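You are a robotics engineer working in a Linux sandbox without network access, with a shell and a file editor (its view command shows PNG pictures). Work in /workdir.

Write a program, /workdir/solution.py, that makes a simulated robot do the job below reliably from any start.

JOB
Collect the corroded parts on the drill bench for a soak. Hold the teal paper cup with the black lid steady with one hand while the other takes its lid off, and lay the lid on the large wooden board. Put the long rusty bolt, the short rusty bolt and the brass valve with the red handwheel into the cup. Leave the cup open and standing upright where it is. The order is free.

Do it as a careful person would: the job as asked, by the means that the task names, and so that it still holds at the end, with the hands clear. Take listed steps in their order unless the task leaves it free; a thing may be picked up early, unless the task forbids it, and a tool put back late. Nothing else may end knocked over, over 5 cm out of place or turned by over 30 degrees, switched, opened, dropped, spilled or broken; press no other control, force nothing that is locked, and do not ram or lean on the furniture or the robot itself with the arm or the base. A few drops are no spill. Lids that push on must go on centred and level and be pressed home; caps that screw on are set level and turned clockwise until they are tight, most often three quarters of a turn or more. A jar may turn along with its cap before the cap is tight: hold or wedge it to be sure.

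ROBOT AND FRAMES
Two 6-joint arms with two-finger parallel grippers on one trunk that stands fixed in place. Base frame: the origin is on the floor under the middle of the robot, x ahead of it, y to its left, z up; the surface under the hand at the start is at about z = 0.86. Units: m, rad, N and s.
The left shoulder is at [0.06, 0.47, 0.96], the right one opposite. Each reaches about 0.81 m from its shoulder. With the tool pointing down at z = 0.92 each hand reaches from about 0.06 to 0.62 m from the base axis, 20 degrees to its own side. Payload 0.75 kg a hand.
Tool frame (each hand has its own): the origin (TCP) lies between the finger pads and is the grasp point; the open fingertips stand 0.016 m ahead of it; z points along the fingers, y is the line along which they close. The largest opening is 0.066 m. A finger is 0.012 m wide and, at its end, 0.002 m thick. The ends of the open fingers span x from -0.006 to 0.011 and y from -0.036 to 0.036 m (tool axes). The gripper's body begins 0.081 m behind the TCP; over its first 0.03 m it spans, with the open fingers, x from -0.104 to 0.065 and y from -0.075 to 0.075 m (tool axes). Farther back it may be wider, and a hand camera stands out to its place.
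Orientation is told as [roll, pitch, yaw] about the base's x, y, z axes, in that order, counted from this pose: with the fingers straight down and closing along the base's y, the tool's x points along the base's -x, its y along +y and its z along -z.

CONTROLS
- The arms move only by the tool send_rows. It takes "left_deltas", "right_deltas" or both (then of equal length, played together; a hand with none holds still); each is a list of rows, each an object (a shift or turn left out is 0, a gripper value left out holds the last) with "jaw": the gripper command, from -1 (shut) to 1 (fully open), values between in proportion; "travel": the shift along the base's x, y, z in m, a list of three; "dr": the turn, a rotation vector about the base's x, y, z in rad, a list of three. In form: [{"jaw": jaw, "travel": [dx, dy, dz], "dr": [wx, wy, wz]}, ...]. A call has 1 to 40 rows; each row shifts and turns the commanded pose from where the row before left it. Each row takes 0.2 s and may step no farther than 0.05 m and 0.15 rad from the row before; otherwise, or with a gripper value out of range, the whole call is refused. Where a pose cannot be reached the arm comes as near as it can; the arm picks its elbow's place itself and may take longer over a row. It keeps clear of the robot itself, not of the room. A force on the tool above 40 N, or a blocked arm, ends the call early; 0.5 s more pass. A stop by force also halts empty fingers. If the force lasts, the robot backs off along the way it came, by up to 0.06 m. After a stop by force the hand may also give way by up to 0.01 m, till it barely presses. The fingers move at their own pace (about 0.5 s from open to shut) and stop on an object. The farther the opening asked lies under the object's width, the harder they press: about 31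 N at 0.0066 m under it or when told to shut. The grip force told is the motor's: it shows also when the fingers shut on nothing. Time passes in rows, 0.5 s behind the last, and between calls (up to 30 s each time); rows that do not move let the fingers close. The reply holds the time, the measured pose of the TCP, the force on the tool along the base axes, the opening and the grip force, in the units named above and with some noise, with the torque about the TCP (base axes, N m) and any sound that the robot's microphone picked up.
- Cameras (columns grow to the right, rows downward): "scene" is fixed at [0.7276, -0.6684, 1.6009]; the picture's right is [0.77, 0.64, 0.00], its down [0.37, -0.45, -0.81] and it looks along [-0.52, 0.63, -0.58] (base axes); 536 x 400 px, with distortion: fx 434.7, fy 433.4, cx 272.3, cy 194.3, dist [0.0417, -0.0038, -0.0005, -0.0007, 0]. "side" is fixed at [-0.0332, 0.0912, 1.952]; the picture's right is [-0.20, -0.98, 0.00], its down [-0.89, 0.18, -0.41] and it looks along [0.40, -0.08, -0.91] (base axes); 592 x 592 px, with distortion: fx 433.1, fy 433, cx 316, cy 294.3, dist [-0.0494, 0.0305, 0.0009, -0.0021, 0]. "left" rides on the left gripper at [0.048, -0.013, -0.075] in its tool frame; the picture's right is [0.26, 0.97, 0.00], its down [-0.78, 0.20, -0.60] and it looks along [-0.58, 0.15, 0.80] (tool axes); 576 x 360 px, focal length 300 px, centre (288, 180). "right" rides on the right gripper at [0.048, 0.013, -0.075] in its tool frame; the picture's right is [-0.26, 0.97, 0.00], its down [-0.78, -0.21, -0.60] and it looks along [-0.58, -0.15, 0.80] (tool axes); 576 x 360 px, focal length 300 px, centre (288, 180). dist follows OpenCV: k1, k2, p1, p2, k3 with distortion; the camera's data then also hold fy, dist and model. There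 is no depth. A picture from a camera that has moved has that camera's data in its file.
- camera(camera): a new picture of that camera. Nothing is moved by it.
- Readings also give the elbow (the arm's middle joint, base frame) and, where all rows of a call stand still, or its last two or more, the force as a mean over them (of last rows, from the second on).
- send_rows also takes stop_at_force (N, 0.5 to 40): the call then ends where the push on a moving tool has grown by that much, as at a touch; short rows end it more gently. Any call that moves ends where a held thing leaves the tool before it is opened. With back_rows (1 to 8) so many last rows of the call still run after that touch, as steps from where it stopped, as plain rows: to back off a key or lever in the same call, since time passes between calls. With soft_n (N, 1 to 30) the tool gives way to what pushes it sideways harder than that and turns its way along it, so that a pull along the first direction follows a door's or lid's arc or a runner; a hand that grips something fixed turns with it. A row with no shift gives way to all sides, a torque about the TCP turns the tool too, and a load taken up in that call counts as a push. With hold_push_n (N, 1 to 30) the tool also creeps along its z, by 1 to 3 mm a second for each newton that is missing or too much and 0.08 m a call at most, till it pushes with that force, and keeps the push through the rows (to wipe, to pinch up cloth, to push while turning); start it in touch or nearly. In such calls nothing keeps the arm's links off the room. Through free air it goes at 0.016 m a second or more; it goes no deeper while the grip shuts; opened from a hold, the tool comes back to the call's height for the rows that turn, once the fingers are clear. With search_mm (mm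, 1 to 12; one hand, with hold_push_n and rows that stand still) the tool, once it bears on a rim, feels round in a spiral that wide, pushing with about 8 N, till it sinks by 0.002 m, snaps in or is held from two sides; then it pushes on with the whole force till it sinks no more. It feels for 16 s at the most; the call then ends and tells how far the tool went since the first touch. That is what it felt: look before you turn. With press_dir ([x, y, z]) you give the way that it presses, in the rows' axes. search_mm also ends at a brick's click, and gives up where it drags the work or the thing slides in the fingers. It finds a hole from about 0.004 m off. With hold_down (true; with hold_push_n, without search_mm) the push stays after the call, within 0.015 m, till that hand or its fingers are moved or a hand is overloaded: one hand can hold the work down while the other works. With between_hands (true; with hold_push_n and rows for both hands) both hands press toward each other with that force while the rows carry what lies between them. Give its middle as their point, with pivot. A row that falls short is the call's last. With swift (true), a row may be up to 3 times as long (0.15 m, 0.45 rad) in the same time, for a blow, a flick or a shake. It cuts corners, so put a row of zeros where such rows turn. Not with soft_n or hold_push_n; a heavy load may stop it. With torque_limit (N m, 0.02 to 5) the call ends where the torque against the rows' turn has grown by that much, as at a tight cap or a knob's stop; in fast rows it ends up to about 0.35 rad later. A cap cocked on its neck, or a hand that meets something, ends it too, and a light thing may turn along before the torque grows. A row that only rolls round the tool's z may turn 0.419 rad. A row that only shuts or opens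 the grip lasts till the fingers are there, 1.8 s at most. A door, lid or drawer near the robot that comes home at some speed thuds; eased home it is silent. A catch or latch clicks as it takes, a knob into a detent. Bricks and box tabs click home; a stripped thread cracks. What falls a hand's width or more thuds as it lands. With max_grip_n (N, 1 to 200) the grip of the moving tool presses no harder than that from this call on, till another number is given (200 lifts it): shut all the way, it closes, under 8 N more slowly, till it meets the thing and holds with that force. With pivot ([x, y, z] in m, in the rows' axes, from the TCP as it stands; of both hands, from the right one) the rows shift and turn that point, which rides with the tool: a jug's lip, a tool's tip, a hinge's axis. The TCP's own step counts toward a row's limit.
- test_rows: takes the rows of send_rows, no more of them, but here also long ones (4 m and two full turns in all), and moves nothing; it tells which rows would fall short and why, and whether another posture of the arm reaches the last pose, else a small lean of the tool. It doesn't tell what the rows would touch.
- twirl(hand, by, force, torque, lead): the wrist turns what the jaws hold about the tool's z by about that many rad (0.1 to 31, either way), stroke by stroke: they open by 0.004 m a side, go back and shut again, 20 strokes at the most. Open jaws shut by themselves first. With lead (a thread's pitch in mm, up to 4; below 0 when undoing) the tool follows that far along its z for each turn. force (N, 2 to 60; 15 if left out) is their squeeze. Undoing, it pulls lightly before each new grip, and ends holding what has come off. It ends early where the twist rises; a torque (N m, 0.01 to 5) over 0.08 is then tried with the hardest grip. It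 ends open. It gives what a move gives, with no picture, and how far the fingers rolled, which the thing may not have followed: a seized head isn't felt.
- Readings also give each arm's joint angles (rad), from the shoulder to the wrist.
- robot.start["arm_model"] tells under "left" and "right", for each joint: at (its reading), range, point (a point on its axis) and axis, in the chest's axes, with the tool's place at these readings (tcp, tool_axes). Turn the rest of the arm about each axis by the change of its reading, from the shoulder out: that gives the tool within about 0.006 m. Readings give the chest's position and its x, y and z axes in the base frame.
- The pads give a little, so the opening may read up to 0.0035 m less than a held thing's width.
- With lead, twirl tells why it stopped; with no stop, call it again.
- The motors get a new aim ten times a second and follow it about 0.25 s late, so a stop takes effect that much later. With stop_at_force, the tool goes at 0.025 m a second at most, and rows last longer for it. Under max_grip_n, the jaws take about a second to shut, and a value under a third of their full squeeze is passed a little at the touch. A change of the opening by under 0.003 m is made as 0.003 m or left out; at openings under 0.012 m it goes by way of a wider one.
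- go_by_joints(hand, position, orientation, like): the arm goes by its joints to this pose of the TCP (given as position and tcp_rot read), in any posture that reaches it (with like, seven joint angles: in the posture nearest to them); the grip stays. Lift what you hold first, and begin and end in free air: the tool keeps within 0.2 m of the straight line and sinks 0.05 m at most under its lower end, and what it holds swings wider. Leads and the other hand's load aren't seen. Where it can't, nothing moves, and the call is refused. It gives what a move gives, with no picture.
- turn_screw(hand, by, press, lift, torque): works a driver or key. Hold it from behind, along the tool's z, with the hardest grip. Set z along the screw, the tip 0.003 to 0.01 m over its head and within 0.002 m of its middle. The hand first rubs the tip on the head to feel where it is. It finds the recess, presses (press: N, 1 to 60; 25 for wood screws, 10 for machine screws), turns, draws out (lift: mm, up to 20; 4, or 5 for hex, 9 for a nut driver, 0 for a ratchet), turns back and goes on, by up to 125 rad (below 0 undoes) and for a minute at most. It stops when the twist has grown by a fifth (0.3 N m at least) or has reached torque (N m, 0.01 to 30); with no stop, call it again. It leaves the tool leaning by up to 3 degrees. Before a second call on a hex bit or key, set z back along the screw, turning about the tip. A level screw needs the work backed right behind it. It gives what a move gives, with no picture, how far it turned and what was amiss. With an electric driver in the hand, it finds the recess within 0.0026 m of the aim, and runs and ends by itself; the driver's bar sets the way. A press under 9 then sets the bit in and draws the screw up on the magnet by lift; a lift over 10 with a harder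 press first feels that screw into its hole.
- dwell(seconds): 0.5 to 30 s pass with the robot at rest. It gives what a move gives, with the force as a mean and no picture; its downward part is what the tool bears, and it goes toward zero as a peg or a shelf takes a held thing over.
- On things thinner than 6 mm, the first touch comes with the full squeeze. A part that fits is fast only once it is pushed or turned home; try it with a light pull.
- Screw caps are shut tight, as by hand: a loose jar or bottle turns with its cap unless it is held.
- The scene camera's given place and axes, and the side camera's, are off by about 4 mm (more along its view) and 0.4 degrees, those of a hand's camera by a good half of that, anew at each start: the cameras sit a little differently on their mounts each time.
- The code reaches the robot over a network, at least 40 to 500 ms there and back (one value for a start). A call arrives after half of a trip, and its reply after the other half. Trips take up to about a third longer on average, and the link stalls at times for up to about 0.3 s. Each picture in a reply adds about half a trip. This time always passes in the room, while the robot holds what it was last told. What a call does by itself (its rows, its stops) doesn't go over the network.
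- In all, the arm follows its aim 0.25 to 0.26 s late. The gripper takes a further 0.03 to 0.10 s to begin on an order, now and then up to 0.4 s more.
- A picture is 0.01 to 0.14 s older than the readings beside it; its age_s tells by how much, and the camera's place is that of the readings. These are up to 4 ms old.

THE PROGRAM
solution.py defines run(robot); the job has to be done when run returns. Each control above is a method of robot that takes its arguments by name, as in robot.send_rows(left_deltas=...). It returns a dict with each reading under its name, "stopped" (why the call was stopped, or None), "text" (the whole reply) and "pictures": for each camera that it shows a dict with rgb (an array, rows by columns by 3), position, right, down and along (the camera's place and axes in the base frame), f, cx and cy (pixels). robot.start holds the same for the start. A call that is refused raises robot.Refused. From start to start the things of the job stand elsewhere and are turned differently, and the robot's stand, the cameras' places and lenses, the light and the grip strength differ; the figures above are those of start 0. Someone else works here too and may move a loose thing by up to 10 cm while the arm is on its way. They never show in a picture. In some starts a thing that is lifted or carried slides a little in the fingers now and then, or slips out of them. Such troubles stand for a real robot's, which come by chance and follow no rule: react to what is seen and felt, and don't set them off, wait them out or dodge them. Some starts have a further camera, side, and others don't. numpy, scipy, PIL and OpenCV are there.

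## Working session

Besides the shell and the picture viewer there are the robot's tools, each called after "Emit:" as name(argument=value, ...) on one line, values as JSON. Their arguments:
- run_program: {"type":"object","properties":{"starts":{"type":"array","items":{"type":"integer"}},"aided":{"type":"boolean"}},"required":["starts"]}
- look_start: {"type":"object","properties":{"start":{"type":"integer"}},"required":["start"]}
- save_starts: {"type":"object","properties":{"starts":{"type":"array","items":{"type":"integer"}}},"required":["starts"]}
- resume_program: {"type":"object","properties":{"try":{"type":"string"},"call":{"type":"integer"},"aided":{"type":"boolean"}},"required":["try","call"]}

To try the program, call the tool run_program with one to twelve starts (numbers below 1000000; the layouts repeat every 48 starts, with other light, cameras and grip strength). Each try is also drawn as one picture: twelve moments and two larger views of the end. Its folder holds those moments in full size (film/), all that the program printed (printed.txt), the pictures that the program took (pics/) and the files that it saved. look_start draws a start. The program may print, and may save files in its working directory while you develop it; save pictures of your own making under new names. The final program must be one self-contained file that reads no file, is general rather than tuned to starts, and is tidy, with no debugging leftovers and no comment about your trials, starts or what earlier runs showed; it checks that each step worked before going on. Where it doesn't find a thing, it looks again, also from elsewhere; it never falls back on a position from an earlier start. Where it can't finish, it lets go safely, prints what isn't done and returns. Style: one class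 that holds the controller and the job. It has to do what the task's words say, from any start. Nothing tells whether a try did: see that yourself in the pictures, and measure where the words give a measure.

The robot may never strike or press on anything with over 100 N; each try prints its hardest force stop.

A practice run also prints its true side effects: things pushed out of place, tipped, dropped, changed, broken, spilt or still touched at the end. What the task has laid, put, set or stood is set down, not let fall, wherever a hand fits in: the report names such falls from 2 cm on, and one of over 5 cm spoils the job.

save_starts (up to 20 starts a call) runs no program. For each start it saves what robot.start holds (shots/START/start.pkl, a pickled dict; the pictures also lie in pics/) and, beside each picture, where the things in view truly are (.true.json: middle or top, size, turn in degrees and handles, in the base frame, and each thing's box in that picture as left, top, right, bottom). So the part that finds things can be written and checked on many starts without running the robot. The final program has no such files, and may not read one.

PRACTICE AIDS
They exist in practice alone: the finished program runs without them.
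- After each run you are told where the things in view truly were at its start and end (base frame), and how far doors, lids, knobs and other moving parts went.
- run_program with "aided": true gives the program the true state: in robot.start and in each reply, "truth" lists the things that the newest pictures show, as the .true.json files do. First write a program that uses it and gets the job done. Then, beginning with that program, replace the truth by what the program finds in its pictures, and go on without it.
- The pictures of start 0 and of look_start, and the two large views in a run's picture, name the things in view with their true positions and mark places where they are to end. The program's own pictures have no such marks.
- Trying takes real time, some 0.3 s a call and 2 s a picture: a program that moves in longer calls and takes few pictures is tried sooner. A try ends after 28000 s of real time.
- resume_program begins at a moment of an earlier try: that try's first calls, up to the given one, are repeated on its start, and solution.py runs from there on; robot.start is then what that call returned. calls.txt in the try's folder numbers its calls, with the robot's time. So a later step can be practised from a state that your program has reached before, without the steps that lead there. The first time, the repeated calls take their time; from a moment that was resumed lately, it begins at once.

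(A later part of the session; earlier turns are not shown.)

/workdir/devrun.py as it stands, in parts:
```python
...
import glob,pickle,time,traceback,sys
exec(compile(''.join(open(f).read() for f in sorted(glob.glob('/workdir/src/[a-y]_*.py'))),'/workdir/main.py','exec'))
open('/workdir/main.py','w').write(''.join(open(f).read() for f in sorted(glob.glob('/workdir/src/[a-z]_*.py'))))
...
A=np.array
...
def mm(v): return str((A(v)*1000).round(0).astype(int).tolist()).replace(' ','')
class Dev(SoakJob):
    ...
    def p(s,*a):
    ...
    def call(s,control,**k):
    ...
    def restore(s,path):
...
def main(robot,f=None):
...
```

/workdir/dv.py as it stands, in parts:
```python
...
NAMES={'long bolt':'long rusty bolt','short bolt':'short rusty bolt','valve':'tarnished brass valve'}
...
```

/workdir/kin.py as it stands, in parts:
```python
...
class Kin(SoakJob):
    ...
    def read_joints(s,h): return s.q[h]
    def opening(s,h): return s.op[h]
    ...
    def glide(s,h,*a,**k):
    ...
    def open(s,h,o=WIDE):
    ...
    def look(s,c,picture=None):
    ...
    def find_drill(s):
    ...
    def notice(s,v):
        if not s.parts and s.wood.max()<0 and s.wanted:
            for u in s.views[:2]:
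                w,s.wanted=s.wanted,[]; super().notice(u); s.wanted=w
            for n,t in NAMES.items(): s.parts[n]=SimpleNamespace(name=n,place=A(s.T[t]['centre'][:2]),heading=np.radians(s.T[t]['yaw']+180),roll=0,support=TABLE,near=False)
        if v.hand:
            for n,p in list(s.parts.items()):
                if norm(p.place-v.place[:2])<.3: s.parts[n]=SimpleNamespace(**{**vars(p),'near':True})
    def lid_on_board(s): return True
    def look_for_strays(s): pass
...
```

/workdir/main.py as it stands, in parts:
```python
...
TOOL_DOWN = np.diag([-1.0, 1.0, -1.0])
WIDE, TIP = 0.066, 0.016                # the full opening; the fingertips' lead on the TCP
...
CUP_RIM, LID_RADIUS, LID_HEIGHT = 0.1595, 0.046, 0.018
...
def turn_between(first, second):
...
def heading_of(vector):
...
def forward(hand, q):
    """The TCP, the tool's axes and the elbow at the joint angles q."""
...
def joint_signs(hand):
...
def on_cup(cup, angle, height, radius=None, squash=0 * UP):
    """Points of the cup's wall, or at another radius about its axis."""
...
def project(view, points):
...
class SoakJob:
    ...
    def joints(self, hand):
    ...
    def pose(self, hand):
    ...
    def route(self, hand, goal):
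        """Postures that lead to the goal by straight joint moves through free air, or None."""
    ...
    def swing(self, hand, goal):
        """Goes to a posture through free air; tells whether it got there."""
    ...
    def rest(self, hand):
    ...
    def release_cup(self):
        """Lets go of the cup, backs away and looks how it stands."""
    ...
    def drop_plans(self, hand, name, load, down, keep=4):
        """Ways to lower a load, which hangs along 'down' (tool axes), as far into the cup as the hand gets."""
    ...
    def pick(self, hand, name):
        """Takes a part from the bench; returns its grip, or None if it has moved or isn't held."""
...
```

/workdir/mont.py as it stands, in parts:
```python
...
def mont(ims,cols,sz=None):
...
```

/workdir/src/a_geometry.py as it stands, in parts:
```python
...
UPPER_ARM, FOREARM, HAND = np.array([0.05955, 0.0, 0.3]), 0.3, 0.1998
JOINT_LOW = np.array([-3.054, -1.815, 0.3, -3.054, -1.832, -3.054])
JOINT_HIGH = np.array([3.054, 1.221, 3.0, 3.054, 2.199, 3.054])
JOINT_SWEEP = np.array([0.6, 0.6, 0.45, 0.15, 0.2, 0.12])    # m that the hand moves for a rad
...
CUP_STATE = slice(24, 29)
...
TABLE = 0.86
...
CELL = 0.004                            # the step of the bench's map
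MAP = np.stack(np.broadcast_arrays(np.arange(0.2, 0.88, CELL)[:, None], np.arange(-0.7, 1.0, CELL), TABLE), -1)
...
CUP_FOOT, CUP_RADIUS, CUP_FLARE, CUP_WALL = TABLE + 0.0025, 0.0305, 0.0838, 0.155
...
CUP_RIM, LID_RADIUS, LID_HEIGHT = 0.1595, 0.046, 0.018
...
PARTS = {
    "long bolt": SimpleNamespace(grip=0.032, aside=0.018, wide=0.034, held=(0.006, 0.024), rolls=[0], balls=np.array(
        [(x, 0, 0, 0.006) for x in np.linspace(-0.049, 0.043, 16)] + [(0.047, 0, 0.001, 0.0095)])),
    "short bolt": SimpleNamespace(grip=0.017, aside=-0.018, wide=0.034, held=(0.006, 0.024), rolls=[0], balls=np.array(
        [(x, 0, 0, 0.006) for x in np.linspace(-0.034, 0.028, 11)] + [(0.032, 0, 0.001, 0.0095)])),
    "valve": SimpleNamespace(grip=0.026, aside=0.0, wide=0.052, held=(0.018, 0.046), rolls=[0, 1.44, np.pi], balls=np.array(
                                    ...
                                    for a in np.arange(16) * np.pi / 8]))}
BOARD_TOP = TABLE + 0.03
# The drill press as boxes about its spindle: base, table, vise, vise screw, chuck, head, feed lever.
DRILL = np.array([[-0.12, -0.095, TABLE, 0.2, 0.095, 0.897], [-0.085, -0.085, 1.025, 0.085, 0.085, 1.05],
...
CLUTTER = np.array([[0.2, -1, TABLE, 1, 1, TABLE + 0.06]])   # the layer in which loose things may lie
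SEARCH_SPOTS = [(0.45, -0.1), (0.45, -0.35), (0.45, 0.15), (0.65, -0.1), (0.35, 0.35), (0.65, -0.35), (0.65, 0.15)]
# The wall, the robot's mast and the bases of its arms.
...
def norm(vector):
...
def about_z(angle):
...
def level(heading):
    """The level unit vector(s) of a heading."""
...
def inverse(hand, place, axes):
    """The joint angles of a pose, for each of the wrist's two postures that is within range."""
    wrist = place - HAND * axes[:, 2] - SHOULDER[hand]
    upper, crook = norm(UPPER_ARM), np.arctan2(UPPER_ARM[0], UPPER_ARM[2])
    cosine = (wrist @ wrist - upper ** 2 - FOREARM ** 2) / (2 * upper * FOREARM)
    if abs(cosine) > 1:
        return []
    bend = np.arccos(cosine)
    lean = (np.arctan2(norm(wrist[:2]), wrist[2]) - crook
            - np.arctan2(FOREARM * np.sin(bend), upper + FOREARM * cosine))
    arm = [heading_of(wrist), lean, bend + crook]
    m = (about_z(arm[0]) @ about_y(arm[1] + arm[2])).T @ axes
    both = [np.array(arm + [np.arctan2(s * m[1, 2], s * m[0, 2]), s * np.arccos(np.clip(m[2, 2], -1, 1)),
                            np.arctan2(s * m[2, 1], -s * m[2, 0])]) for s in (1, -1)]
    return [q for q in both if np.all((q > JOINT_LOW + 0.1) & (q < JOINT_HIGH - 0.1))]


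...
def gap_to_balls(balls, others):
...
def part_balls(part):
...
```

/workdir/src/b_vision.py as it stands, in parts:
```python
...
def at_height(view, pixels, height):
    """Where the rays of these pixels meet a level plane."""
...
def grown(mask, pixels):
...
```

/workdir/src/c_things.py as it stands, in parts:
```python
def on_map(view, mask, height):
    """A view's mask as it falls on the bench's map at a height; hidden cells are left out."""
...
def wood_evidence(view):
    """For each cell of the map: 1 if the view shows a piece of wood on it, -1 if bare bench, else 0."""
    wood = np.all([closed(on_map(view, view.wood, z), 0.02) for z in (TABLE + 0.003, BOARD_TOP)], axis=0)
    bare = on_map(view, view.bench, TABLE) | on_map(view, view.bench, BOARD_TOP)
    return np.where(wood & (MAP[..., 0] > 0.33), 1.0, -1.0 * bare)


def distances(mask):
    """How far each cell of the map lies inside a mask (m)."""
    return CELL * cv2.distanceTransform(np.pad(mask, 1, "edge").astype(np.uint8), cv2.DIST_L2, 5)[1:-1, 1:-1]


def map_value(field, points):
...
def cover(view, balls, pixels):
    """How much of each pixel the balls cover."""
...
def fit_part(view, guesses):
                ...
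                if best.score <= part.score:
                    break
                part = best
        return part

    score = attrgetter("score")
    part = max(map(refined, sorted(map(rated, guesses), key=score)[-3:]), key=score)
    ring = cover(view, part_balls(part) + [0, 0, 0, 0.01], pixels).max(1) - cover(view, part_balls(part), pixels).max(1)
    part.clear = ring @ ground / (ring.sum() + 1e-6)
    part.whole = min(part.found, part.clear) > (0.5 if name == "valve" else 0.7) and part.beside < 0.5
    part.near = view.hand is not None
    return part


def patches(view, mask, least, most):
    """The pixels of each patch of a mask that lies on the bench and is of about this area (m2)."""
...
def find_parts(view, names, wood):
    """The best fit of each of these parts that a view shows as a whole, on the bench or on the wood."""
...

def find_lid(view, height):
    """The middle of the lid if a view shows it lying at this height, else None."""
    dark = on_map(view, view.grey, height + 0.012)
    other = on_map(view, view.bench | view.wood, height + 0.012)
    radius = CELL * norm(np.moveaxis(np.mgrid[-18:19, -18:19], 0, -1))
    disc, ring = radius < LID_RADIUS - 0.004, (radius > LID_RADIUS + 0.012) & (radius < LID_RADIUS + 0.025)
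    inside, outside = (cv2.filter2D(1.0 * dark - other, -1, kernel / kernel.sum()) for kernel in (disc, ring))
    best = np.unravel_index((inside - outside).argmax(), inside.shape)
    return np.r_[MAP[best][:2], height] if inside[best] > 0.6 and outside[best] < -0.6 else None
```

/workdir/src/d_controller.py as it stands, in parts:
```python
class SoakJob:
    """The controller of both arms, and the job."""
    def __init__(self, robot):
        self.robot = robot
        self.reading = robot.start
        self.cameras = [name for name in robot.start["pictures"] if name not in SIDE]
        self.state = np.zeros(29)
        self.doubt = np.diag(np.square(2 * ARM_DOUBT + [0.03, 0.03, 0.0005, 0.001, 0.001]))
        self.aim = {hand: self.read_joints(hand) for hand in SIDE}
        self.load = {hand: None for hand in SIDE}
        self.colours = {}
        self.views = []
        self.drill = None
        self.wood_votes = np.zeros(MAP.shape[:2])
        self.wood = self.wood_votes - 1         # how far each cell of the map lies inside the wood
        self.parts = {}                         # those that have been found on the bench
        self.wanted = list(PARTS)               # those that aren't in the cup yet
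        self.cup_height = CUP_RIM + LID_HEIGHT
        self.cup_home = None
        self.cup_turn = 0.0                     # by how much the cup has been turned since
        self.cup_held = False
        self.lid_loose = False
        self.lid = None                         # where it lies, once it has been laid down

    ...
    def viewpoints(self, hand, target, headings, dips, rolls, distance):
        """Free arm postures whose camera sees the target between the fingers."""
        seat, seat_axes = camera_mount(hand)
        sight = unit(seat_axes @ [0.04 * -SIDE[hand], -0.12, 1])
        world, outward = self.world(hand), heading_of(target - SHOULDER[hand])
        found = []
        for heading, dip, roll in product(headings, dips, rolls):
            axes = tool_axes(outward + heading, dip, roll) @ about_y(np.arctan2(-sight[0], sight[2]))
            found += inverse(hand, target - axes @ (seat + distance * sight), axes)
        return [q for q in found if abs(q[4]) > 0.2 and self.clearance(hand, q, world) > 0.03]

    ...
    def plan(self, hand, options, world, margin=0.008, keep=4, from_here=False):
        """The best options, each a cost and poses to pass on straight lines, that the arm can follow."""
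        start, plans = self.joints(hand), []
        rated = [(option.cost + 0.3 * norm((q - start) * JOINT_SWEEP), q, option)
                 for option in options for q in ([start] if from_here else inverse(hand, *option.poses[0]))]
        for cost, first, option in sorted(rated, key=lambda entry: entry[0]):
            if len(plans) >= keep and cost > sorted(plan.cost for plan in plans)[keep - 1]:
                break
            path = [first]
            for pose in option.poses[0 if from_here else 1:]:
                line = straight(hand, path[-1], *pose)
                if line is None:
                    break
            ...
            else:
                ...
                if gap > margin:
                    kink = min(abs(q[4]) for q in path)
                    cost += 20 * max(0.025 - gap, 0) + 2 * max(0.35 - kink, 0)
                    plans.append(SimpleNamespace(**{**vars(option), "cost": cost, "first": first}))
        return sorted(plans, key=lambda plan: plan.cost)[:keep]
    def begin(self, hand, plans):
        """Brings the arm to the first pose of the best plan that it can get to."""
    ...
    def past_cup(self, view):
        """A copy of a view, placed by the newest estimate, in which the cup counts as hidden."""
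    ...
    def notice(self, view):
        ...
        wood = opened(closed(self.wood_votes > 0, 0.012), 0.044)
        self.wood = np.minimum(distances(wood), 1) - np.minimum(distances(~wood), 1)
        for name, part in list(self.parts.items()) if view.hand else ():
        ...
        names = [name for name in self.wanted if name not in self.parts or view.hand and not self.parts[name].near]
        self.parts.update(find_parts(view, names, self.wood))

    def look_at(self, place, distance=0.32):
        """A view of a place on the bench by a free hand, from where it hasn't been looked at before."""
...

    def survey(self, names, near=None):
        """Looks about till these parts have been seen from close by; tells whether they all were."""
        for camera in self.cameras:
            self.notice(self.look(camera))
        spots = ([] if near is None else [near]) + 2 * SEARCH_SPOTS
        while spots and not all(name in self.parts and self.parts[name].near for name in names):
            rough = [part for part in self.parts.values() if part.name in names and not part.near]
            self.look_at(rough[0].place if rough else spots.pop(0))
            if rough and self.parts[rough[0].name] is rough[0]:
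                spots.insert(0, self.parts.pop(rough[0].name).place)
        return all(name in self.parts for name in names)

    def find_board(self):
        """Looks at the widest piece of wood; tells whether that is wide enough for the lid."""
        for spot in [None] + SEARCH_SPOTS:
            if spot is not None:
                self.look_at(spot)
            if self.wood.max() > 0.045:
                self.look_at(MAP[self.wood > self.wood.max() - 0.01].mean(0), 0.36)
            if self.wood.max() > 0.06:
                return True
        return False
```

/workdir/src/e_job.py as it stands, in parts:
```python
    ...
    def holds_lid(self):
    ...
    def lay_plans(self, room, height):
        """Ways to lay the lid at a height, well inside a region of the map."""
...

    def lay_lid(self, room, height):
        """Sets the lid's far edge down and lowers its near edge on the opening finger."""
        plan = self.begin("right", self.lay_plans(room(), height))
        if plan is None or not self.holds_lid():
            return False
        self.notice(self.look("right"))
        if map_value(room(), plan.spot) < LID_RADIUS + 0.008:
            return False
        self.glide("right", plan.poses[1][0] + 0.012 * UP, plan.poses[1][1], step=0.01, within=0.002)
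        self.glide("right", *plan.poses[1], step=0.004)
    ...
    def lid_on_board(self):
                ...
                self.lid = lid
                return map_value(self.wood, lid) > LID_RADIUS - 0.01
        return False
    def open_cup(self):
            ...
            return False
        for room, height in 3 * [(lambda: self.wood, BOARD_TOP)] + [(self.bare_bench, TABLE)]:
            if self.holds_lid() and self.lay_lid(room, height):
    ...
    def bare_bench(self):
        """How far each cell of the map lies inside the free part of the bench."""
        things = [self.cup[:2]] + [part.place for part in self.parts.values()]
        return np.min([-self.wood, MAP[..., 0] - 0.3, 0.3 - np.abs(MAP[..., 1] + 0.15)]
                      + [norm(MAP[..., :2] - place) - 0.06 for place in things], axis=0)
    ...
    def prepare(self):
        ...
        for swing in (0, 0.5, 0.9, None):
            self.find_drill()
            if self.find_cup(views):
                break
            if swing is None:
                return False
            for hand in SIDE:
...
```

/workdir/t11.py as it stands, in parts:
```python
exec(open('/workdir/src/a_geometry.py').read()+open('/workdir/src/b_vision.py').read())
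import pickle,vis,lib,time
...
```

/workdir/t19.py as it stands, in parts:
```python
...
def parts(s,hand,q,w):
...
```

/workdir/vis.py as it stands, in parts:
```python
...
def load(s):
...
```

View /workdir/view/c.png

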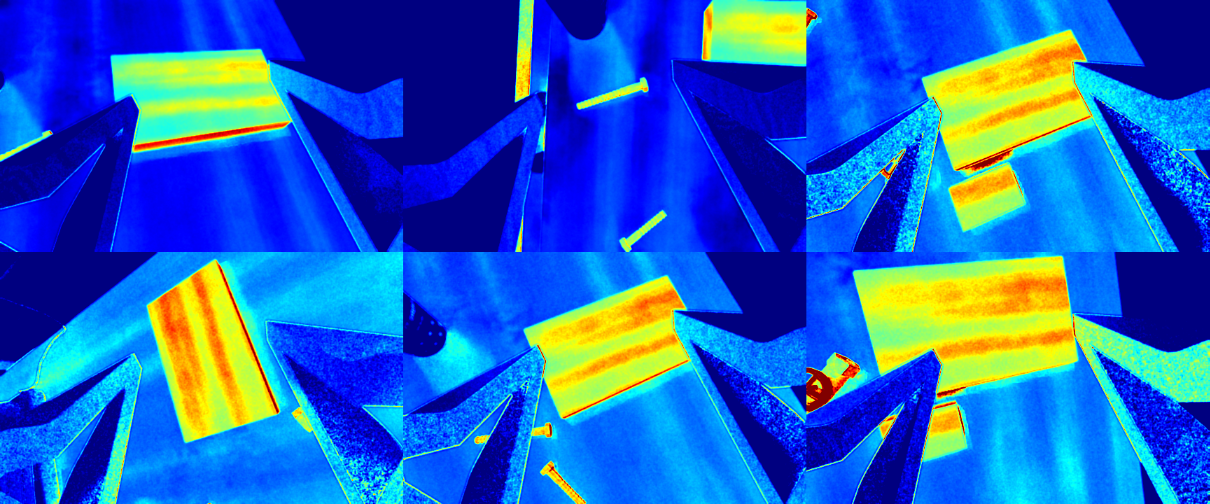

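```bash
cd /workdir && cat > ed.py <<'E'
def sub(f,a,b):
    f='/workdir/src/'+{'a':'a_geometry.py','b':'b_vision.py','c':'c_things.py','d':'d_controller.py','e':'e_job.py','z':'z_run.py'}[f] if len(f)==1 else f
    s=open(f).read(); assert s.count(a)==1,(f,s.count(a),a); open(f,'w').write(s.replace(a,b))
def between(f,a,z,b):
    f='/workdir/src/'+{'a':'a_geometry.py','b':'b_vision.py','c':'c_things.py','d':'d_controller.py','e':'e_job.py','z':'z_run.py'}[f] if len(f)==1 else f
    s=open(f).read(); assert s.count(a)==1,(f,s.count(a),a); i=s.index(a); k=s.index(z,i) if z else len(s); open(f,'w').write(s[:i]+b+s[k:])
E
python3 - <<'E'
from ed import *
sub('a','JOINT_LOW = np.array([-3.054, -1.815, 0.3, -3.054, -1.832, -3.054])\nJOINT_HIGH = np.array([3.054, 1.221, 3.0, 3.054, 2.199, 3.054])',
 '# The joints stay inside their ranges and the elbow bent: a stretched arm misreads the force on its tool.\nJOINT_LOW = np.array([-2.95, -1.71, 0.58, -2.95, -1.73, -2.95])\nJOINT_HIGH = np.array([2.95, 1.12, 2.9, 2.95, 2.1, 2.95])')
sub('a','np.all((q > JOINT_LOW + 0.1) & (q < JOINT_HIGH - 0.1))','np.all((q > JOINT_LOW) & (q < JOINT_HIGH))')
sub('a','BOARD_TOP = TABLE + 0.03\n','BOARD_TOP, BOARD_SIZE = TABLE + 0.03, np.array([0.26, 0.15])\n')
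sub('a','SEARCH_SPOTS = [(0.45, -0.1), (0.45, -0.35), (0.45, 0.15), (0.65, -0.1), (0.35, 0.35), (0.65, -0.35), (0.65, 0.15)]',
 'SEARCH_SPOTS = [(x, y) for x in (0.34, 0.5, 0.65) for y in (-0.1, -0.3, 0.1, -0.48, 0.28)]')
sub('c','''    bare = on_map(view, view.bench, TABLE) | on_map(view, view.bench, BOARD_TOP)
''','''    pale = view.bench & (view.red - view.blue < 0.1)
    bare = on_map(view, pale, TABLE) | on_map(view, pale, BOARD_TOP)
''')
sub('c','''def distances(mask):''','''def fit_board(votes):
    """How far each cell of the map lies inside the board that fits the votes best; None if none does."""
    def inside(offsets, angle):
        return (BOARD_SIZE / 2 - np.abs(offsets @ about_z(angle)[:2, :2])).min(-1)

    votes, fits = np.clip(votes, -1, 1), []
    for angle in np.arange(18) * np.pi / 18:
        depth = inside(CELL * np.moveaxis(np.mgrid[-45:46, -45:46], 0, -1), angle)
        within, around = (cv2.filter2D(votes, -1, kernel / kernel.sum(), borderType=cv2.BORDER_CONSTANT)
                          for kernel in (depth > 0, (depth <= 0) & (depth > -0.02)))
        best = np.unravel_index((within - 0.5 * around).argmax(), votes.shape)
        fits.append((within[best] - 0.5 * around[best], within[best], MAP[best][:2], angle))
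    _, share, middle, angle = max(fits, key=lambda fit: fit[0])
    return inside(MAP[..., :2] - middle, angle) if share > 0.45 else None


def distances(mask):''')
sub('c','''    part.clear = ring @ ground / (ring.sum() + 1e-6)
    part.whole = min(part.found, part.clear) > (0.5 if name == "valve" else 0.7) and part.beside < 0.5
''','''    part.clear = ring @ ground / (ring.sum() + 1e-6)
    if name != "valve":
        ends = cover(view, part_balls(part)[[0, -1]] + np.outer([-0.015, 0.018], [*level(part.heading), 0]), pixels)
        part.clear = min(part.clear, 0.2 + (ground @ ends / (ends.sum(0) + 1e-6)).min())
    part.whole = min(part.found, part.clear) > (0.5 if name == "valve" else 0.7) and part.beside < 0.5
''')
sub('c','''def find_lid(view, height):''','''def find_traces(view, names, wood):
    """Places on the bench that show the colours of these parts."""
    masks = [view.wheel] * ("valve" in names) + [view.rust & ~grown(view.wheel, 4)] * bool(set(names) - {"valve"})
    places = [at_height(view, pixels.mean(0), TABLE + 0.02)[0, :2]
              for mask in masks for pixels in patches(view, mask, 0.00015, 0.003)]
    return [place for place in places if 0.25 < place[0] < 0.7 and abs(place[1] + 0.1) < 0.5 and map_value(wood, place) < -0.02]


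def find_lid(view, height):''')
sub('d','''        self.parts = {}                         # those that have been found on the bench
''','''        self.board = None                       # the same for the board alone
        self.parts = {}                         # those that have been found on the bench
        self.traces = []                        # places where there may be more
''')
sub('d','if abs(q[4]) > 0.2 and self.clearance','if q[2] > 0.75 and abs(q[4]) > 0.2 and self.clearance')
sub('d','''                    kink = min(abs(q[4]) for q in path)
                    cost += 20 * max(0.025 - gap, 0) + 2 * max(0.35 - kink, 0)
''','''                    elbow, wrist = np.abs(path).min(0)[[2, 4]]
                    cost += 20 * max(0.025 - gap, 0) + 2 * max(0.35 - wrist, 0) + 2 * max(0.8 - elbow, 0)
''')
sub('d','''        self.wood = np.minimum(distances(wood), 1)''','''        wood |= self.board is not None and self.board > 0
        self.wood = np.minimum(distances(wood), 1)''')
sub('d','''        self.parts.update(find_parts(view, names, self.wood))
''','''        for name, fit in find_parts(view, names, self.wood).items():
            if all(gap_to_balls(part_balls(fit), part_balls(part)) > -0.006
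                   for other, part in self.parts.items() if other != name and part.near):
                self.parts[name] = fit
        self.traces = find_traces(view, set(names) - set(self.parts), self.wood) + self.traces
''')
between('d','    def survey(self',None,'''    def survey(self, names, near=None):
        """Looks about till these parts have been seen from close by; tells whether they all were."""
        self.traces = []
        for camera in self.cameras:
            self.notice(self.look(camera))
        spots, visited = ([] if near is None else [near]) + SEARCH_SPOTS, []
        while spots and not all(name in self.parts and self.parts[name].near for name in names):
            rough = [part for part in self.parts.values() if part.name in names and not part.near]
            known = visited + [part.place for part in self.parts.values()]
            traces = [place for place in self.traces if all(norm(place - other) > 0.06 for other in known)]
            visited.append(rough[0].place if rough else traces[0] if traces else spots.pop(0))
            self.look_at(visited[-1])
            if rough and self.parts[rough[0].name] is rough[0]:
                spots.insert(0, self.parts.pop(rough[0].name).place)
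            spots = spots[:30 - len(visited)]
        return all(name in self.parts for name in names)

    def find_board(self):
        """Looks about for the board, and at it from close by."""
        for spot in [None] + SEARCH_SPOTS[::-1]:
            if spot is not None:
                self.look_at(spot, 0.36)
            if self.wood.max() > 0.045:
                self.look_at(MAP[self.wood > self.wood.max() - 0.01].mean(0), 0.36)
                self.board = fit_board(self.wood_votes)
                if self.board is not None:
                    self.wood = np.maximum(self.wood, self.board)
                    return True
        return False
''')
between('e','    def lay_lid(self','        self.glide("right", plan.poses[1][0] + 0.012','''    def lay_lid(self, room, height):
        """Sets the lid's far edge down and lowers its near edge on the opening finger."""
        plan = self.begin("right", self.lay_plans(room, height))
        if plan is None or not self.holds_lid():
            return False
''')
sub('e','return map_value(self.wood, lid) > LID_RADIUS - 0.01','return map_value(self.board, lid) > LID_RADIUS - 0.01')
sub('e','3 * [(lambda: self.wood, BOARD_TOP)] + [(self.bare_bench, TABLE)]','3 * [(self.board, BOARD_TOP)] + [(self.bare_bench(), TABLE)]')
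sub('e','[-self.wood, MAP[..., 0] - 0.3, 0.3 - np.abs(MAP[..., 1] + 0.15)]','[-self.wood, 0.2 - np.abs(MAP[..., 0] - 0.5), 0.3 - np.abs(MAP[..., 1] + 0.15)]')
sub('e','''        self.find_drill()
        self.survey(self.wanted)
''','''        self.find_drill()
        for view in views[:len(self.cameras)]:
            self.notice(view)
        self.survey(self.wanted)
''')
sub('kin.py','''    def lid_on_board(s)''','''    def find_board(s):
        s.board=fit_board(s.wood_votes); return s.board is not None
    def lid_on_board(s)''')
sub('kin.py','''        if not s.parts and s.wood.max()<0 and s.wanted:''','''        if not s.parts and s.wood.max()<0 and s.wanted and not hasattr(v,'rgb'):''')
E
cat > t37.py <<'E'
from kin import *
for n in range(48):
    j=Kin(n); vs=[SoakJob.look(j,c,j.d['pictures'][c]) for c in j.cameras]; j.state[CUP_STATE]=[*j.T['paper coffee cup']['centre'][:2],CUP_FOOT,0,0]; out=[]
    for v,c in zip(vs,j.cameras):
        j.wood_votes*=0; j.parts={}; j.traces=[]; SoakJob.notice(j,v); b=fit_board(j.wood_votes)
        tr=find_traces(j.past_cup(v),list(PARTS),j.wood); P={k:A(j.T[t]['centre'][:2]) for k,t in NAMES.items()}
        hit=''.join(k[0] for k in P if any(norm(t-P[k])<.06 for t in tr)); false=[mm(t) for t in tr if all(norm(t-p)>.06 for p in P.values())]
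        fnd=''.join(k[0] if norm(p.place-P[k])<.03 else k[0].upper()+'!' for k,p in j.parts.items())
        out.append(f"{c[:2]} {None if b is None else mm(MAP[b>0].mean(0)[:2])} {fnd}/{hit} {' '.join(false)}")
    print(n,' | '.join(out))
E
python3 t37.py
```

```text
0 sc [648,-92] ls/lsv  | si [648,-100] vsl/lsv [258,-88]
1 sc [616,144] vls/lsv  | si [596,148] vls/lsv 
2 sc [652,-196] ls/lsv [259,-535] | si [648,-200] vls/lsv [264,-279]
3 sc [592,-88] vs/lsv  | si [592,-100] ls/lsv 
4 sc [632,-116] vsl/lsv  | si [652,-100] vsl/lsv 
5 sc None l/ls  | si None vsl/lsv 
6 sc [644,4] sv/lsv [270,-54] [262,1] [270,58] [270,20] | si [652,-4] vls/lsv [253,110]
7 sc [652,-112] vsl/lsv [288,-48] [289,-225] [288,83] | si [652,-104] sl/lsv 
8 sc [600,-52] sv/sv  | si [596,-56] vls/lsv 
9 sc None sl/lsv  | si None vls/lsv [496,-288]
10 sc [652,96] vls/lsv [261,-357] | si [652,108] vs/lsv 
11 sc [704,40] vls/ls  | si [696,48] vls/lsv 
12 sc [596,-60] vsl/lsv  | si [600,-48] vsl/lsv 
13 sc [660,-56] vsl/lsv  | si [648,-48] sl/ls 
14 sc [608,156] vls/lsv  | si [600,148] svl/lsv 
15 sc [612,-4] vsl/lsv  | si [604,4] vls/lsv 
16 sc [652,-92] vsl/lsv  | si [648,-100] vls/lsv 
17 sc [608,-56] s/lsv  | si [592,-56] l/lv 
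18 sc [652,-48] vs/lsv [252,-214] | si [656,-52] vs/lsv [291,-147] [287,-310] [289,-73] [289,90]
19 sc [644,-4] lvs/lsv [276,-66] [273,-12] [276,45] [281,156] | si [648,-4] vsl/lsv [269,212]
20 sc [592,-60] lvs/lsv  | si [596,-48] vsl/lsv 
21 sc [652,-100] svl/lsv  | si [644,-96] v/v [274,-203]
22 sc None vsl/ls [603,-282] [542,-323] | si [648,-48] lvs/lsv [257,-42]
23 sc None sl/lsv  | si [660,-100] lsv/lsv [261,-197]
24 sc [604,-156] sl/ls  | si [592,-148] vls/lsv [649,395]
25 sc None ls/lsv  | si [604,-256] ls/lsv 
26 sc [596,-104] sl/lsv  | si [604,-104] sl/lsv 
27 sc [592,-48] svl/lsv  | si [596,-52] vsl/lsv 
28 sc [648,-56] vls/lsv [257,-193] [271,-135] | si [652,-52] vsl/lsv 
29 sc [588,-48] vls/lsv  | si [596,-52] lvs/lsv 
30 sc None vsl/lsv  | si [600,-104] svl/lsv 
31 sc [644,-100] sl/lsv [255,-471] | si [648,-96] vsl/lsv [287,-398]
32 sc None ls/ls  | si [592,-48] vls/lsv 
33 sc [652,-208] sl/lsv  | si [652,-196] vls/lsv 
34 sc [600,-48] sl/lsv  | si [596,-48] vls/lsv 
35 sc [644,-196] vsl/lsv  | si None vsl/lsv 
36 sc [696,-60] sl/ls  | si [704,-52] vsl/lsv [339,107] [340,-130]
37 sc [604,-4] sv/lsv  | si [604,4] vls/lsv 
38 sc [616,-52] S!v/s [615,-251] | si [596,-56] sv/sv 
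39 sc None vsl/ls [543,394] | si [648,-48] vsl/lsv 
40 sc None sv/lsv [271,0] [282,-43] [285,395] | si [652,-52] vls/lsv [275,211] [277,167]
41 sc None vsl/lsv  | si [592,-248] vls/lsv 
42 sc [608,-56] ls/lsv  | si [600,-48] lv/lsv 
43 sc [656,-48] vls/lsv  | si [656,-48] vls/lsv [285,-517] [276,6] [290,179]
44 sc None ls/lsv  | si [596,-152] vs/lsv 
45 sc None vsl/lsv  | si [600,-52] svl/lsv 
46 sc None vl/lv  | si [600,-156] vls/lsv 
47 sc [604,-156] lsv/lsv  | si [600,-152] vsl/lsv 
```

```bash
cd /workdir && sed -i 's/votes, fits = np.clip(votes, -1, 1), \[\]/votes, fits = np.sign(votes), []/' src/c_things.py && cat > t38.py <<'E'
from kin import *
from mont import mont
ims=[]
for n in (11,36,9):
    j=Kin(n)
    for c in j.cameras:
        v=SoakJob.look(j,c,j.d['pictures'][c]); p=project(v,A([.63,0,.89])).astype(int); x,y=max(p[0]-130,0),max(p[1]-100,0)
        w=cv2.applyColorMap(np.clip((v.red-v.blue+.2)/.8*255,0,255).astype(np.uint8),cv2.COLORMAP_JET)
        ims+=[cv2.resize(i[y:y+200,x:x+260],(300,230)) for i in (v.rgb.astype(np.uint8)[...,::-1],w)]
cv2.imwrite('view/c.png',mont(ims,4))
E
python3 t38.py
```

```text
(no output)
```

View /workdir/view/c.png

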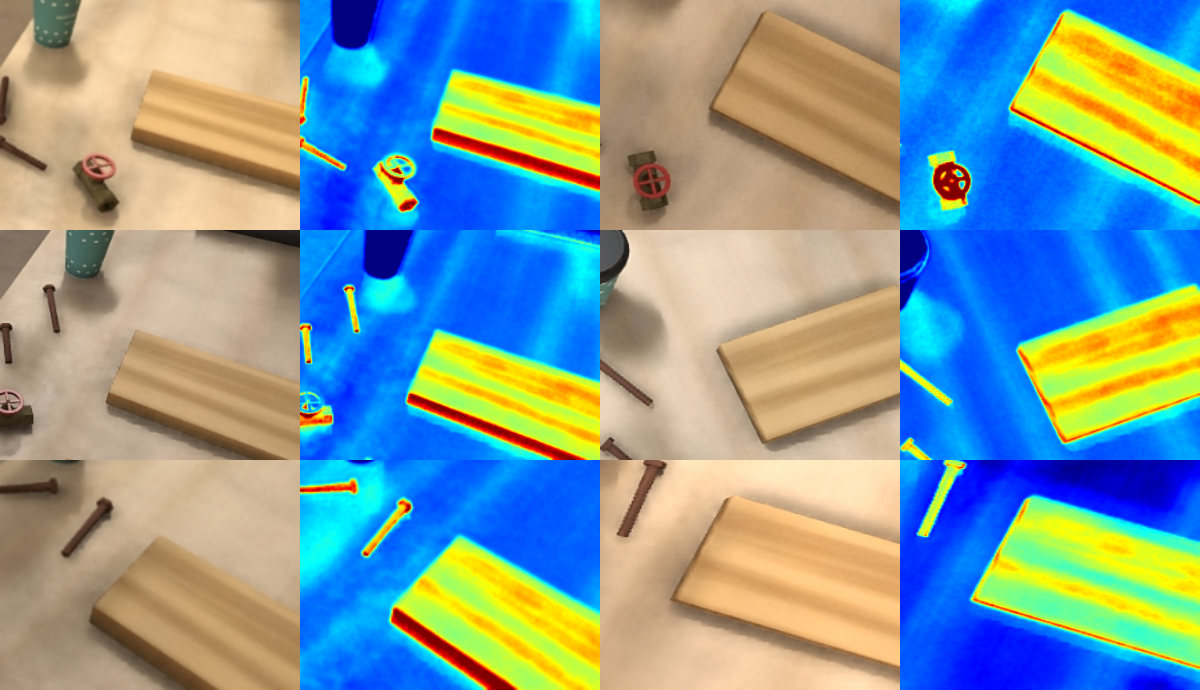

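```bash
cd /workdir && (nohup python3 kin.py $(seq 0 27) $(seq 29 47) > k0.txt 2>&1 &) ; cat > exp.py <<'E'
from devrun import *
def resume(j,path):
    j.restore('/workdir/runs/'+path+'.pkl'); j.depth=0; j.lid_loose=False
    if not hasattr(j,'board') or j.board is None: j.board=fit_board(j.wood_votes)
def verbose(j):
    p0,R0=j.pose('left')
    for n in ('glide','open','close'):
        def w(h,*a,_f=getattr(j,n),_n=n,**k):
            r=_f(h,*a,**k)
            p,R=j.pose(h); tip=p+TIP*R[:,2]-j.opening(h)/2*R[:,1]*np.sign(R[2,1]); d=tip-on_cup(j.cup,0,CUP_RIM,0)
            j.p(_n,r,f'tip r{norm(d[:2])*1000:.1f} b{np.degrees(heading_of(d)):.0f} z{d[2]*1000:.1f}',j.opening(h),j.reading[h+'_grasp_force'],j.tr(),'L',mm(j.pose('left')[0]-p0),np.degrees(turn_between(R0,j.pose('left')[1])).round(1),j.opening('left')); return r
        setattr(j,n,w)
def goto(j,h,q):
    place,axes,_=forward(h,q)
    try:
        j.robot.go_by_joints
        r=j.call("go_by_joints", hand=h, position=place.tolist(),orientation=Rotation.from_matrix(axes @ TOOL_DOWN).as_euler("xyz").tolist(),like=np.insert(q * joint_signs(h), 2, 0).tolist())
        j.p('went',np.degrees(q).round(),np.degrees(j.read_joints(h)).round()); return True
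    except j.robot.Refused: return False
E
cat > solution.py <<'E'
import sys; sys.path.insert(0,'/workdir')
from exp import *
def f(j):
    h='right'; D=np.radians
    for q in ([40,0,90,0,70,0],[76,32,68,-15,55,32],[68,33,52,-19,45,-62],[61,34,35,-23,34,-156],[61,43,35,-23,34,-156],[61,34,35,-23,34,-156],[61,30,45,-23,34,-156],[61,25,60,-23,45,-156],[61,25,60,-23,45,-100],[61,25,60,-23,45,-140],[61,25,60,-23,45,-165],[61,25,60,-23,20,-165],[61,25,60,-23,-20,-165],[61,25,60,-100,-20,-60],[61,25,60,-160,-30,0],[61,25,60,-100,30,0],[61,25,60,0,30,0],[61,25,60,100,10,0],[61,25,60,160,-10,0]):
        goto(j,h,D(q))
def run(robot): main(robot,f)
E
```

```text
(no output)
```

Emit:
run_program(starts=[17])

```text
start 17: the program ran to its end; ended at 31 s after 19 calls; force stops 0; side effects: none; picture: runs/037_start17/film.png
truly, at the start (base frame, m): paper coffee cup middle [0.519, 0.32, 0.941], turned 136.0 degrees; long rusty bolt middle [0.301, 0.17, 0.868], turned -130.0 degrees; short rusty bolt middle [0.278, -0.057, 0.868], turned -37.0 degrees; tarnished brass valve middle [0.411, -0.089, 0.888], turned -140.0 degrees; drill vise screw middle [0.403, 0.505, 1.07], turned to -0.0 degrees (shut 0.0, open 2520.0); cup lid middle [0.519, 0.32, 1.032], turned 136.0 degrees; drill press switch middle [0.47, 0.505, 1.331], turned to -0.0 degrees (shut 0.0, open 50.0); drill vise jaw middle [0.48, 0.505, 1.069], slid to -0.0 (shut 0.0, open 0.028); drill press chuck middle [0.535, 0.505, 1.212], turned to 0.0 degrees (shut 0.0, open 360.0); drill press feed lever middle [0.57, 0.419, 1.33], turned to -0.0 degrees (shut 0.0, open 160.0); drill press quill middle [0.535, 0.505, 1.303], slid to -0.0 (shut 0.0, open 0.07); drill press table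 middle [0.54, 0.505, 1.041], slid to 0.06 (shut 0.0, open 0.08); table crank middle [0.67, 0.433, 1.068], turned to -0.0 degrees (shut -2160.0, open 720.0)
truly, at the end (base frame, m): paper coffee cup middle [0.519, 0.32, 0.941], turned 136.0 degrees; long rusty bolt middle [0.301, 0.17, 0.868], turned -130.0 degrees; short rusty bolt middle [0.278, -0.057, 0.868], turned -37.0 degrees; tarnished brass valve middle [0.411, -0.089, 0.888], turned -140.0 degrees; cup lid middle [0.519, 0.32, 1.032], turned 136.0 degrees; drill vise screw middle [0.403, 0.505, 1.07], turned to -0.0 degrees (shut 0.0, open 2520.0); drill press switch middle [0.47, 0.505, 1.331], turned to -0.0 degrees (shut 0.0, open 50.0); drill vise jaw middle [0.48, 0.505, 1.069], slid to -0.0 (shut 0.0, open 0.028); drill press chuck middle [0.535, 0.505, 1.212], turned to 0.0 degrees (shut 0.0, open 360.0); drill press feed lever middle [0.57, 0.419, 1.33], turned to -0.0 degrees (shut 0.0, open 160.0); drill press quill middle [0.535, 0.505, 1.303], slid to -0.0 (shut 0.0, open 0.07); drill press table middle [0.54, 0.505, 1.041], slid to 0.06 (shut 0.0, open 0.08); oak board middle [0.6, -0.05, 0.875], turned 0.0 degrees; table crank middle [0.67, 0.433, 1.068], turned to -0.0 degrees (shut -2160.0, open 720.0); pine block middle [0.5, -0.173, 0.875], turned 0.0 degrees
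truly, parts that move: drill vise screw turns from 0 (shut) to 2520 (open) degrees: -0 at the start, -0 to -0 on the way, -0 at the end; drill press switch turns from 0 (shut) to 50 (open) degrees: -0 at the start, -0 to -0 on the way, -0 at the end; drill vise jaw slides from 0 (shut) to 28 (open) mm: -0 at the start, -0 to -0 on the way, -0 at the end; drill press chuck turns from 0 (shut) to 360 (open) degrees: 0 at the start, 0 to 0 on the way, 0 at the end; drill press feed lever turns from 0 (shut) to 160 (open) degrees: -0 at the start, -0 to -0 on the way, -0 at the end; drill press quill slides from 0 (shut) to 70 (open) mm: -0 at the start, -0 to -0 on the way, -0 at the end; drill press table slides from 0 (shut) to 80 (open) mm: 60 at the start, 60 to 60 on the way, 60 at the end; table crank turns from -2160 (shut) to 720 (open) degrees: -0 at the start, -0 to -0 on the way, -0 at the end
```

```bash
cd /workdir && cat runs/037*/log.txt | cut -c1-200
```

```text
  1     2 went [40.  0. 90.  0. 70.  0.] [40. -0. 91. -0. 70. -0.]
  2     3 went [ 76.  32.  68. -15.  55.  32.] [ 76.  32.  69. -14.  56.  32.]
  3     5 went [ 68.  33.  52. -19.  45. -62.] [ 68.  33.  53. -19.  45. -62.]
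  4     7 went [  61.   34.   35.  -23.   34. -156.] [  61.   34.   36.  -24.   34. -155.]
  5     8 went [  61.   43.   35.  -23.   34. -156.] [  61.   43.   36.  -23.   34. -156.]
  6     9 went [  61.   34.   35.  -23.   34. -156.] [  61.   37.   35.  -23.   34. -156.]
  7    10 went [  61.   30.   45.  -23.   34. -156.] [  61.   33.   45.  -23.   34. -156.]
  8    11 went [  61.   25.   60.  -23.   45. -156.] [  61.   28.   60.  -23.   45. -156.]
  9    12 went [  61.   25.   60.  -23.   45. -100.] [  61.   28.   60.  -23.   45. -101.]
 10    14 went [  61.   25.   60.  -23.   45. -140.] [  61.   28.   60.  -23.   45. -140.]
 11    15 went [  61.   25.   60.  -23.   45. -165.] [  61.   28.   60.  -23.   45. -165.]
 12    16 went [  61.   25.   60.  -23.   20. -165.] [  61.   28.   60.  -22.   20. -166.]
 13    18 went [  61.   25.   60.  -23.  -20. -165.] [  61.   28.   60.  -23.  -20. -166.]
 14    20 went [  61.   25.   60. -100.  -20.  -60.] [  61.   27.   60. -100.  -20.  -61.]
 15    22 went [  61.   25.   60. -160.  -30.    0.] [  61.   27.   60. -160.  -30.    0.]
 16    24 went [  61.   25.   60. -100.   30.    0.] [  61.   27.   60. -100.   30.   -1.]
 17    26 went [61. 25. 60.  0. 30.  0.] [61. 27. 60.  0. 30. -0.]
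 18    29 went [ 61.  25.  60. 100.  10.   0.] [ 61.  27.  60. 101.  10.  -1.]
 19    31 went [ 61.  25.  60. 160. -10.   0.] [ 61.  27.  60. 160. -10.   1.]
 19    31 END ['long bolt', 'short bolt', 'valve'] cpu1 
```

```bash
cd /workdir && cat > solution.py <<'E'
import sys; sys.path.insert(0,'/workdir')
from exp import *
import devrun
def f(j):
    resume(j,'036_start17/snap117'); j.parts.pop('short bolt'); devrun.JOINT_LOW[2]=.4
    j.release_cup(); j.rest('left')
    g=j.pick('right','long bolt')
    plans=j.drop_plans('right','long bolt',j.load['right'],g.down)
    j.p([np.degrees(p.first).round() for p in plans])
    for p in plans:
        if j.swing('right',p.first): j.p('ARRIVED'); break
        q=j.joints('right'); j.p('at',np.degrees(q).round(),'way',[np.degrees(x).round() for x in j.route('right',p.first)])
        pl,ax=j.pose('right'); P,AX,_=forward('right',p.first)
        j.p(j.robot.test_rows(right_deltas=[{'travel':(P-pl).tolist(),'dr':turn_between(ax,AX).tolist()}])['text'][:400])
    D=np.radians
    for q in ([68,33,52,-19,45,-62],[61,30,45,-23,34,-100],[61,30,45,-23,34,-156],[61,34,35,-23,34,-156],[61,43,35,-23,34,-156]): goto(j,'right',D(q))
def run(robot): main(robot,f)
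E
```

```text
(no output)
```

Emit:
resume_program(try="036_start17", call=117, aided=true)

```text
start 17: the program ran to its end; ended at 206 s after 35 calls; force stops 1, the hardest at 40 N; side effects: coffee cup was pushed out of place; rusty bolt is still touched; rusty bolt does not stay where it was left; picture: runs/038_start17/film.png
truly, at the start (base frame, m): paper coffee cup middle [0.519, 0.32, 0.941], turned 136.0 degrees; long rusty bolt middle [0.301, 0.17, 0.868], turned -130.0 degrees; short rusty bolt middle [0.278, -0.057, 0.868], turned -37.0 degrees; tarnished brass valve middle [0.411, -0.089, 0.888], turned -140.0 degrees; drill vise screw middle [0.403, 0.505, 1.07], turned to -0.0 degrees (shut 0.0, open 2520.0); cup lid middle [0.519, 0.32, 1.032], turned 136.0 degrees; drill press switch middle [0.47, 0.505, 1.331], turned to -0.0 degrees (shut 0.0, open 50.0); drill vise jaw middle [0.48, 0.505, 1.069], slid to -0.0 (shut 0.0, open 0.028); drill press chuck middle [0.535, 0.505, 1.212], turned to 0.0 degrees (shut 0.0, open 360.0); drill press feed lever middle [0.57, 0.419, 1.33], turned to -0.0 degrees (shut 0.0, open 160.0); drill press quill middle [0.535, 0.505, 1.303], slid to -0.0 (shut 0.0, open 0.07); drill press table middle [0.54, 0.505, 1.041], slid to 0.06 (shut 0.0, open 0.08); table crank middle [0.67, 0.433, 1.068], turned to -0.0 degrees (shut -2160.0, open 720.0)
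truly, at the end (base frame, m): paper coffee cup middle [0.513, 0.125, 0.941], turned 135.0 degrees; long rusty bolt middle [0.501, 0.139, 1.09], turned -111.0 degrees; short rusty bolt middle [0.278, -0.057, 0.868], turned -37.0 degrees; tarnished brass valve middle [0.411, -0.089, 0.888], turned -140.0 degrees; drill vise screw middle [0.403, 0.505, 1.07], turned to -0.0 degrees (shut 0.0, open 2520.0); drill press switch middle [0.47, 0.505, 1.331], turned to -0.0 degrees (shut 0.0, open 50.0); drill vise jaw middle [0.48, 0.505, 1.069], slid to -0.0 (shut 0.0, open 0.028); cup lid middle [0.641, -0.051, 0.898], turned 104.0 degrees; oak board middle [0.6, -0.05, 0.875], turned 0.0 degrees; drill press chuck middle [0.535, 0.505, 1.212], turned to 0.0 degrees (shut 0.0, open 360.0); drill press quill middle [0.535, 0.505, 1.303], slid to -0.0 (shut 0.0, open 0.07); table crank middle [0.67, 0.433, 1.068], turned to -0.0 degrees (shut -2160.0, open 720.0); drill press table middle [0.54, 0.505, 1.041], slid to 0.06 (shut 0.0, open 0.08); drill press feed lever middle [0.57, 0.419, 1.33], turned to -0.0 degrees (shut 0.0, open 160.0); pine block middle [0.5, -0.173, 0.875], turned 0.0 degrees; drill press cord middle [0.825, 0.327, 1.006]
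truly, parts that move: drill vise screw turns from 0 (shut) to 2520 (open) degrees: -0 at the start, -0 to -0 on the way, -0 at the end; drill press switch turns from 0 (shut) to 50 (open) degrees: -0 at the start, -0 to -0 on the way, -0 at the end; drill vise jaw slides from 0 (shut) to 28 (open) mm: -0 at the start, -0 to -0 on the way, -0 at the end; drill press chuck turns from 0 (shut) to 360 (open) degrees: 0 at the start, 0 to 0 on the way, 0 at the end; drill press feed lever turns from 0 (shut) to 160 (open) degrees: -0 at the start, -0 to -0 on the way, -0 at the end; drill press quill slides from 0 (shut) to 70 (open) mm: -0 at the start, -0 to -0 on the way, -0 at the end; drill press table slides from 0 (shut) to 80 (open) mm: 60 at the start, 60 to 60 on the way, 60 at the end; table crank turns from -2160 (shut) to 720 (open) degrees: -0 at the start, -0 to -0 on the way, -0 at the end
```

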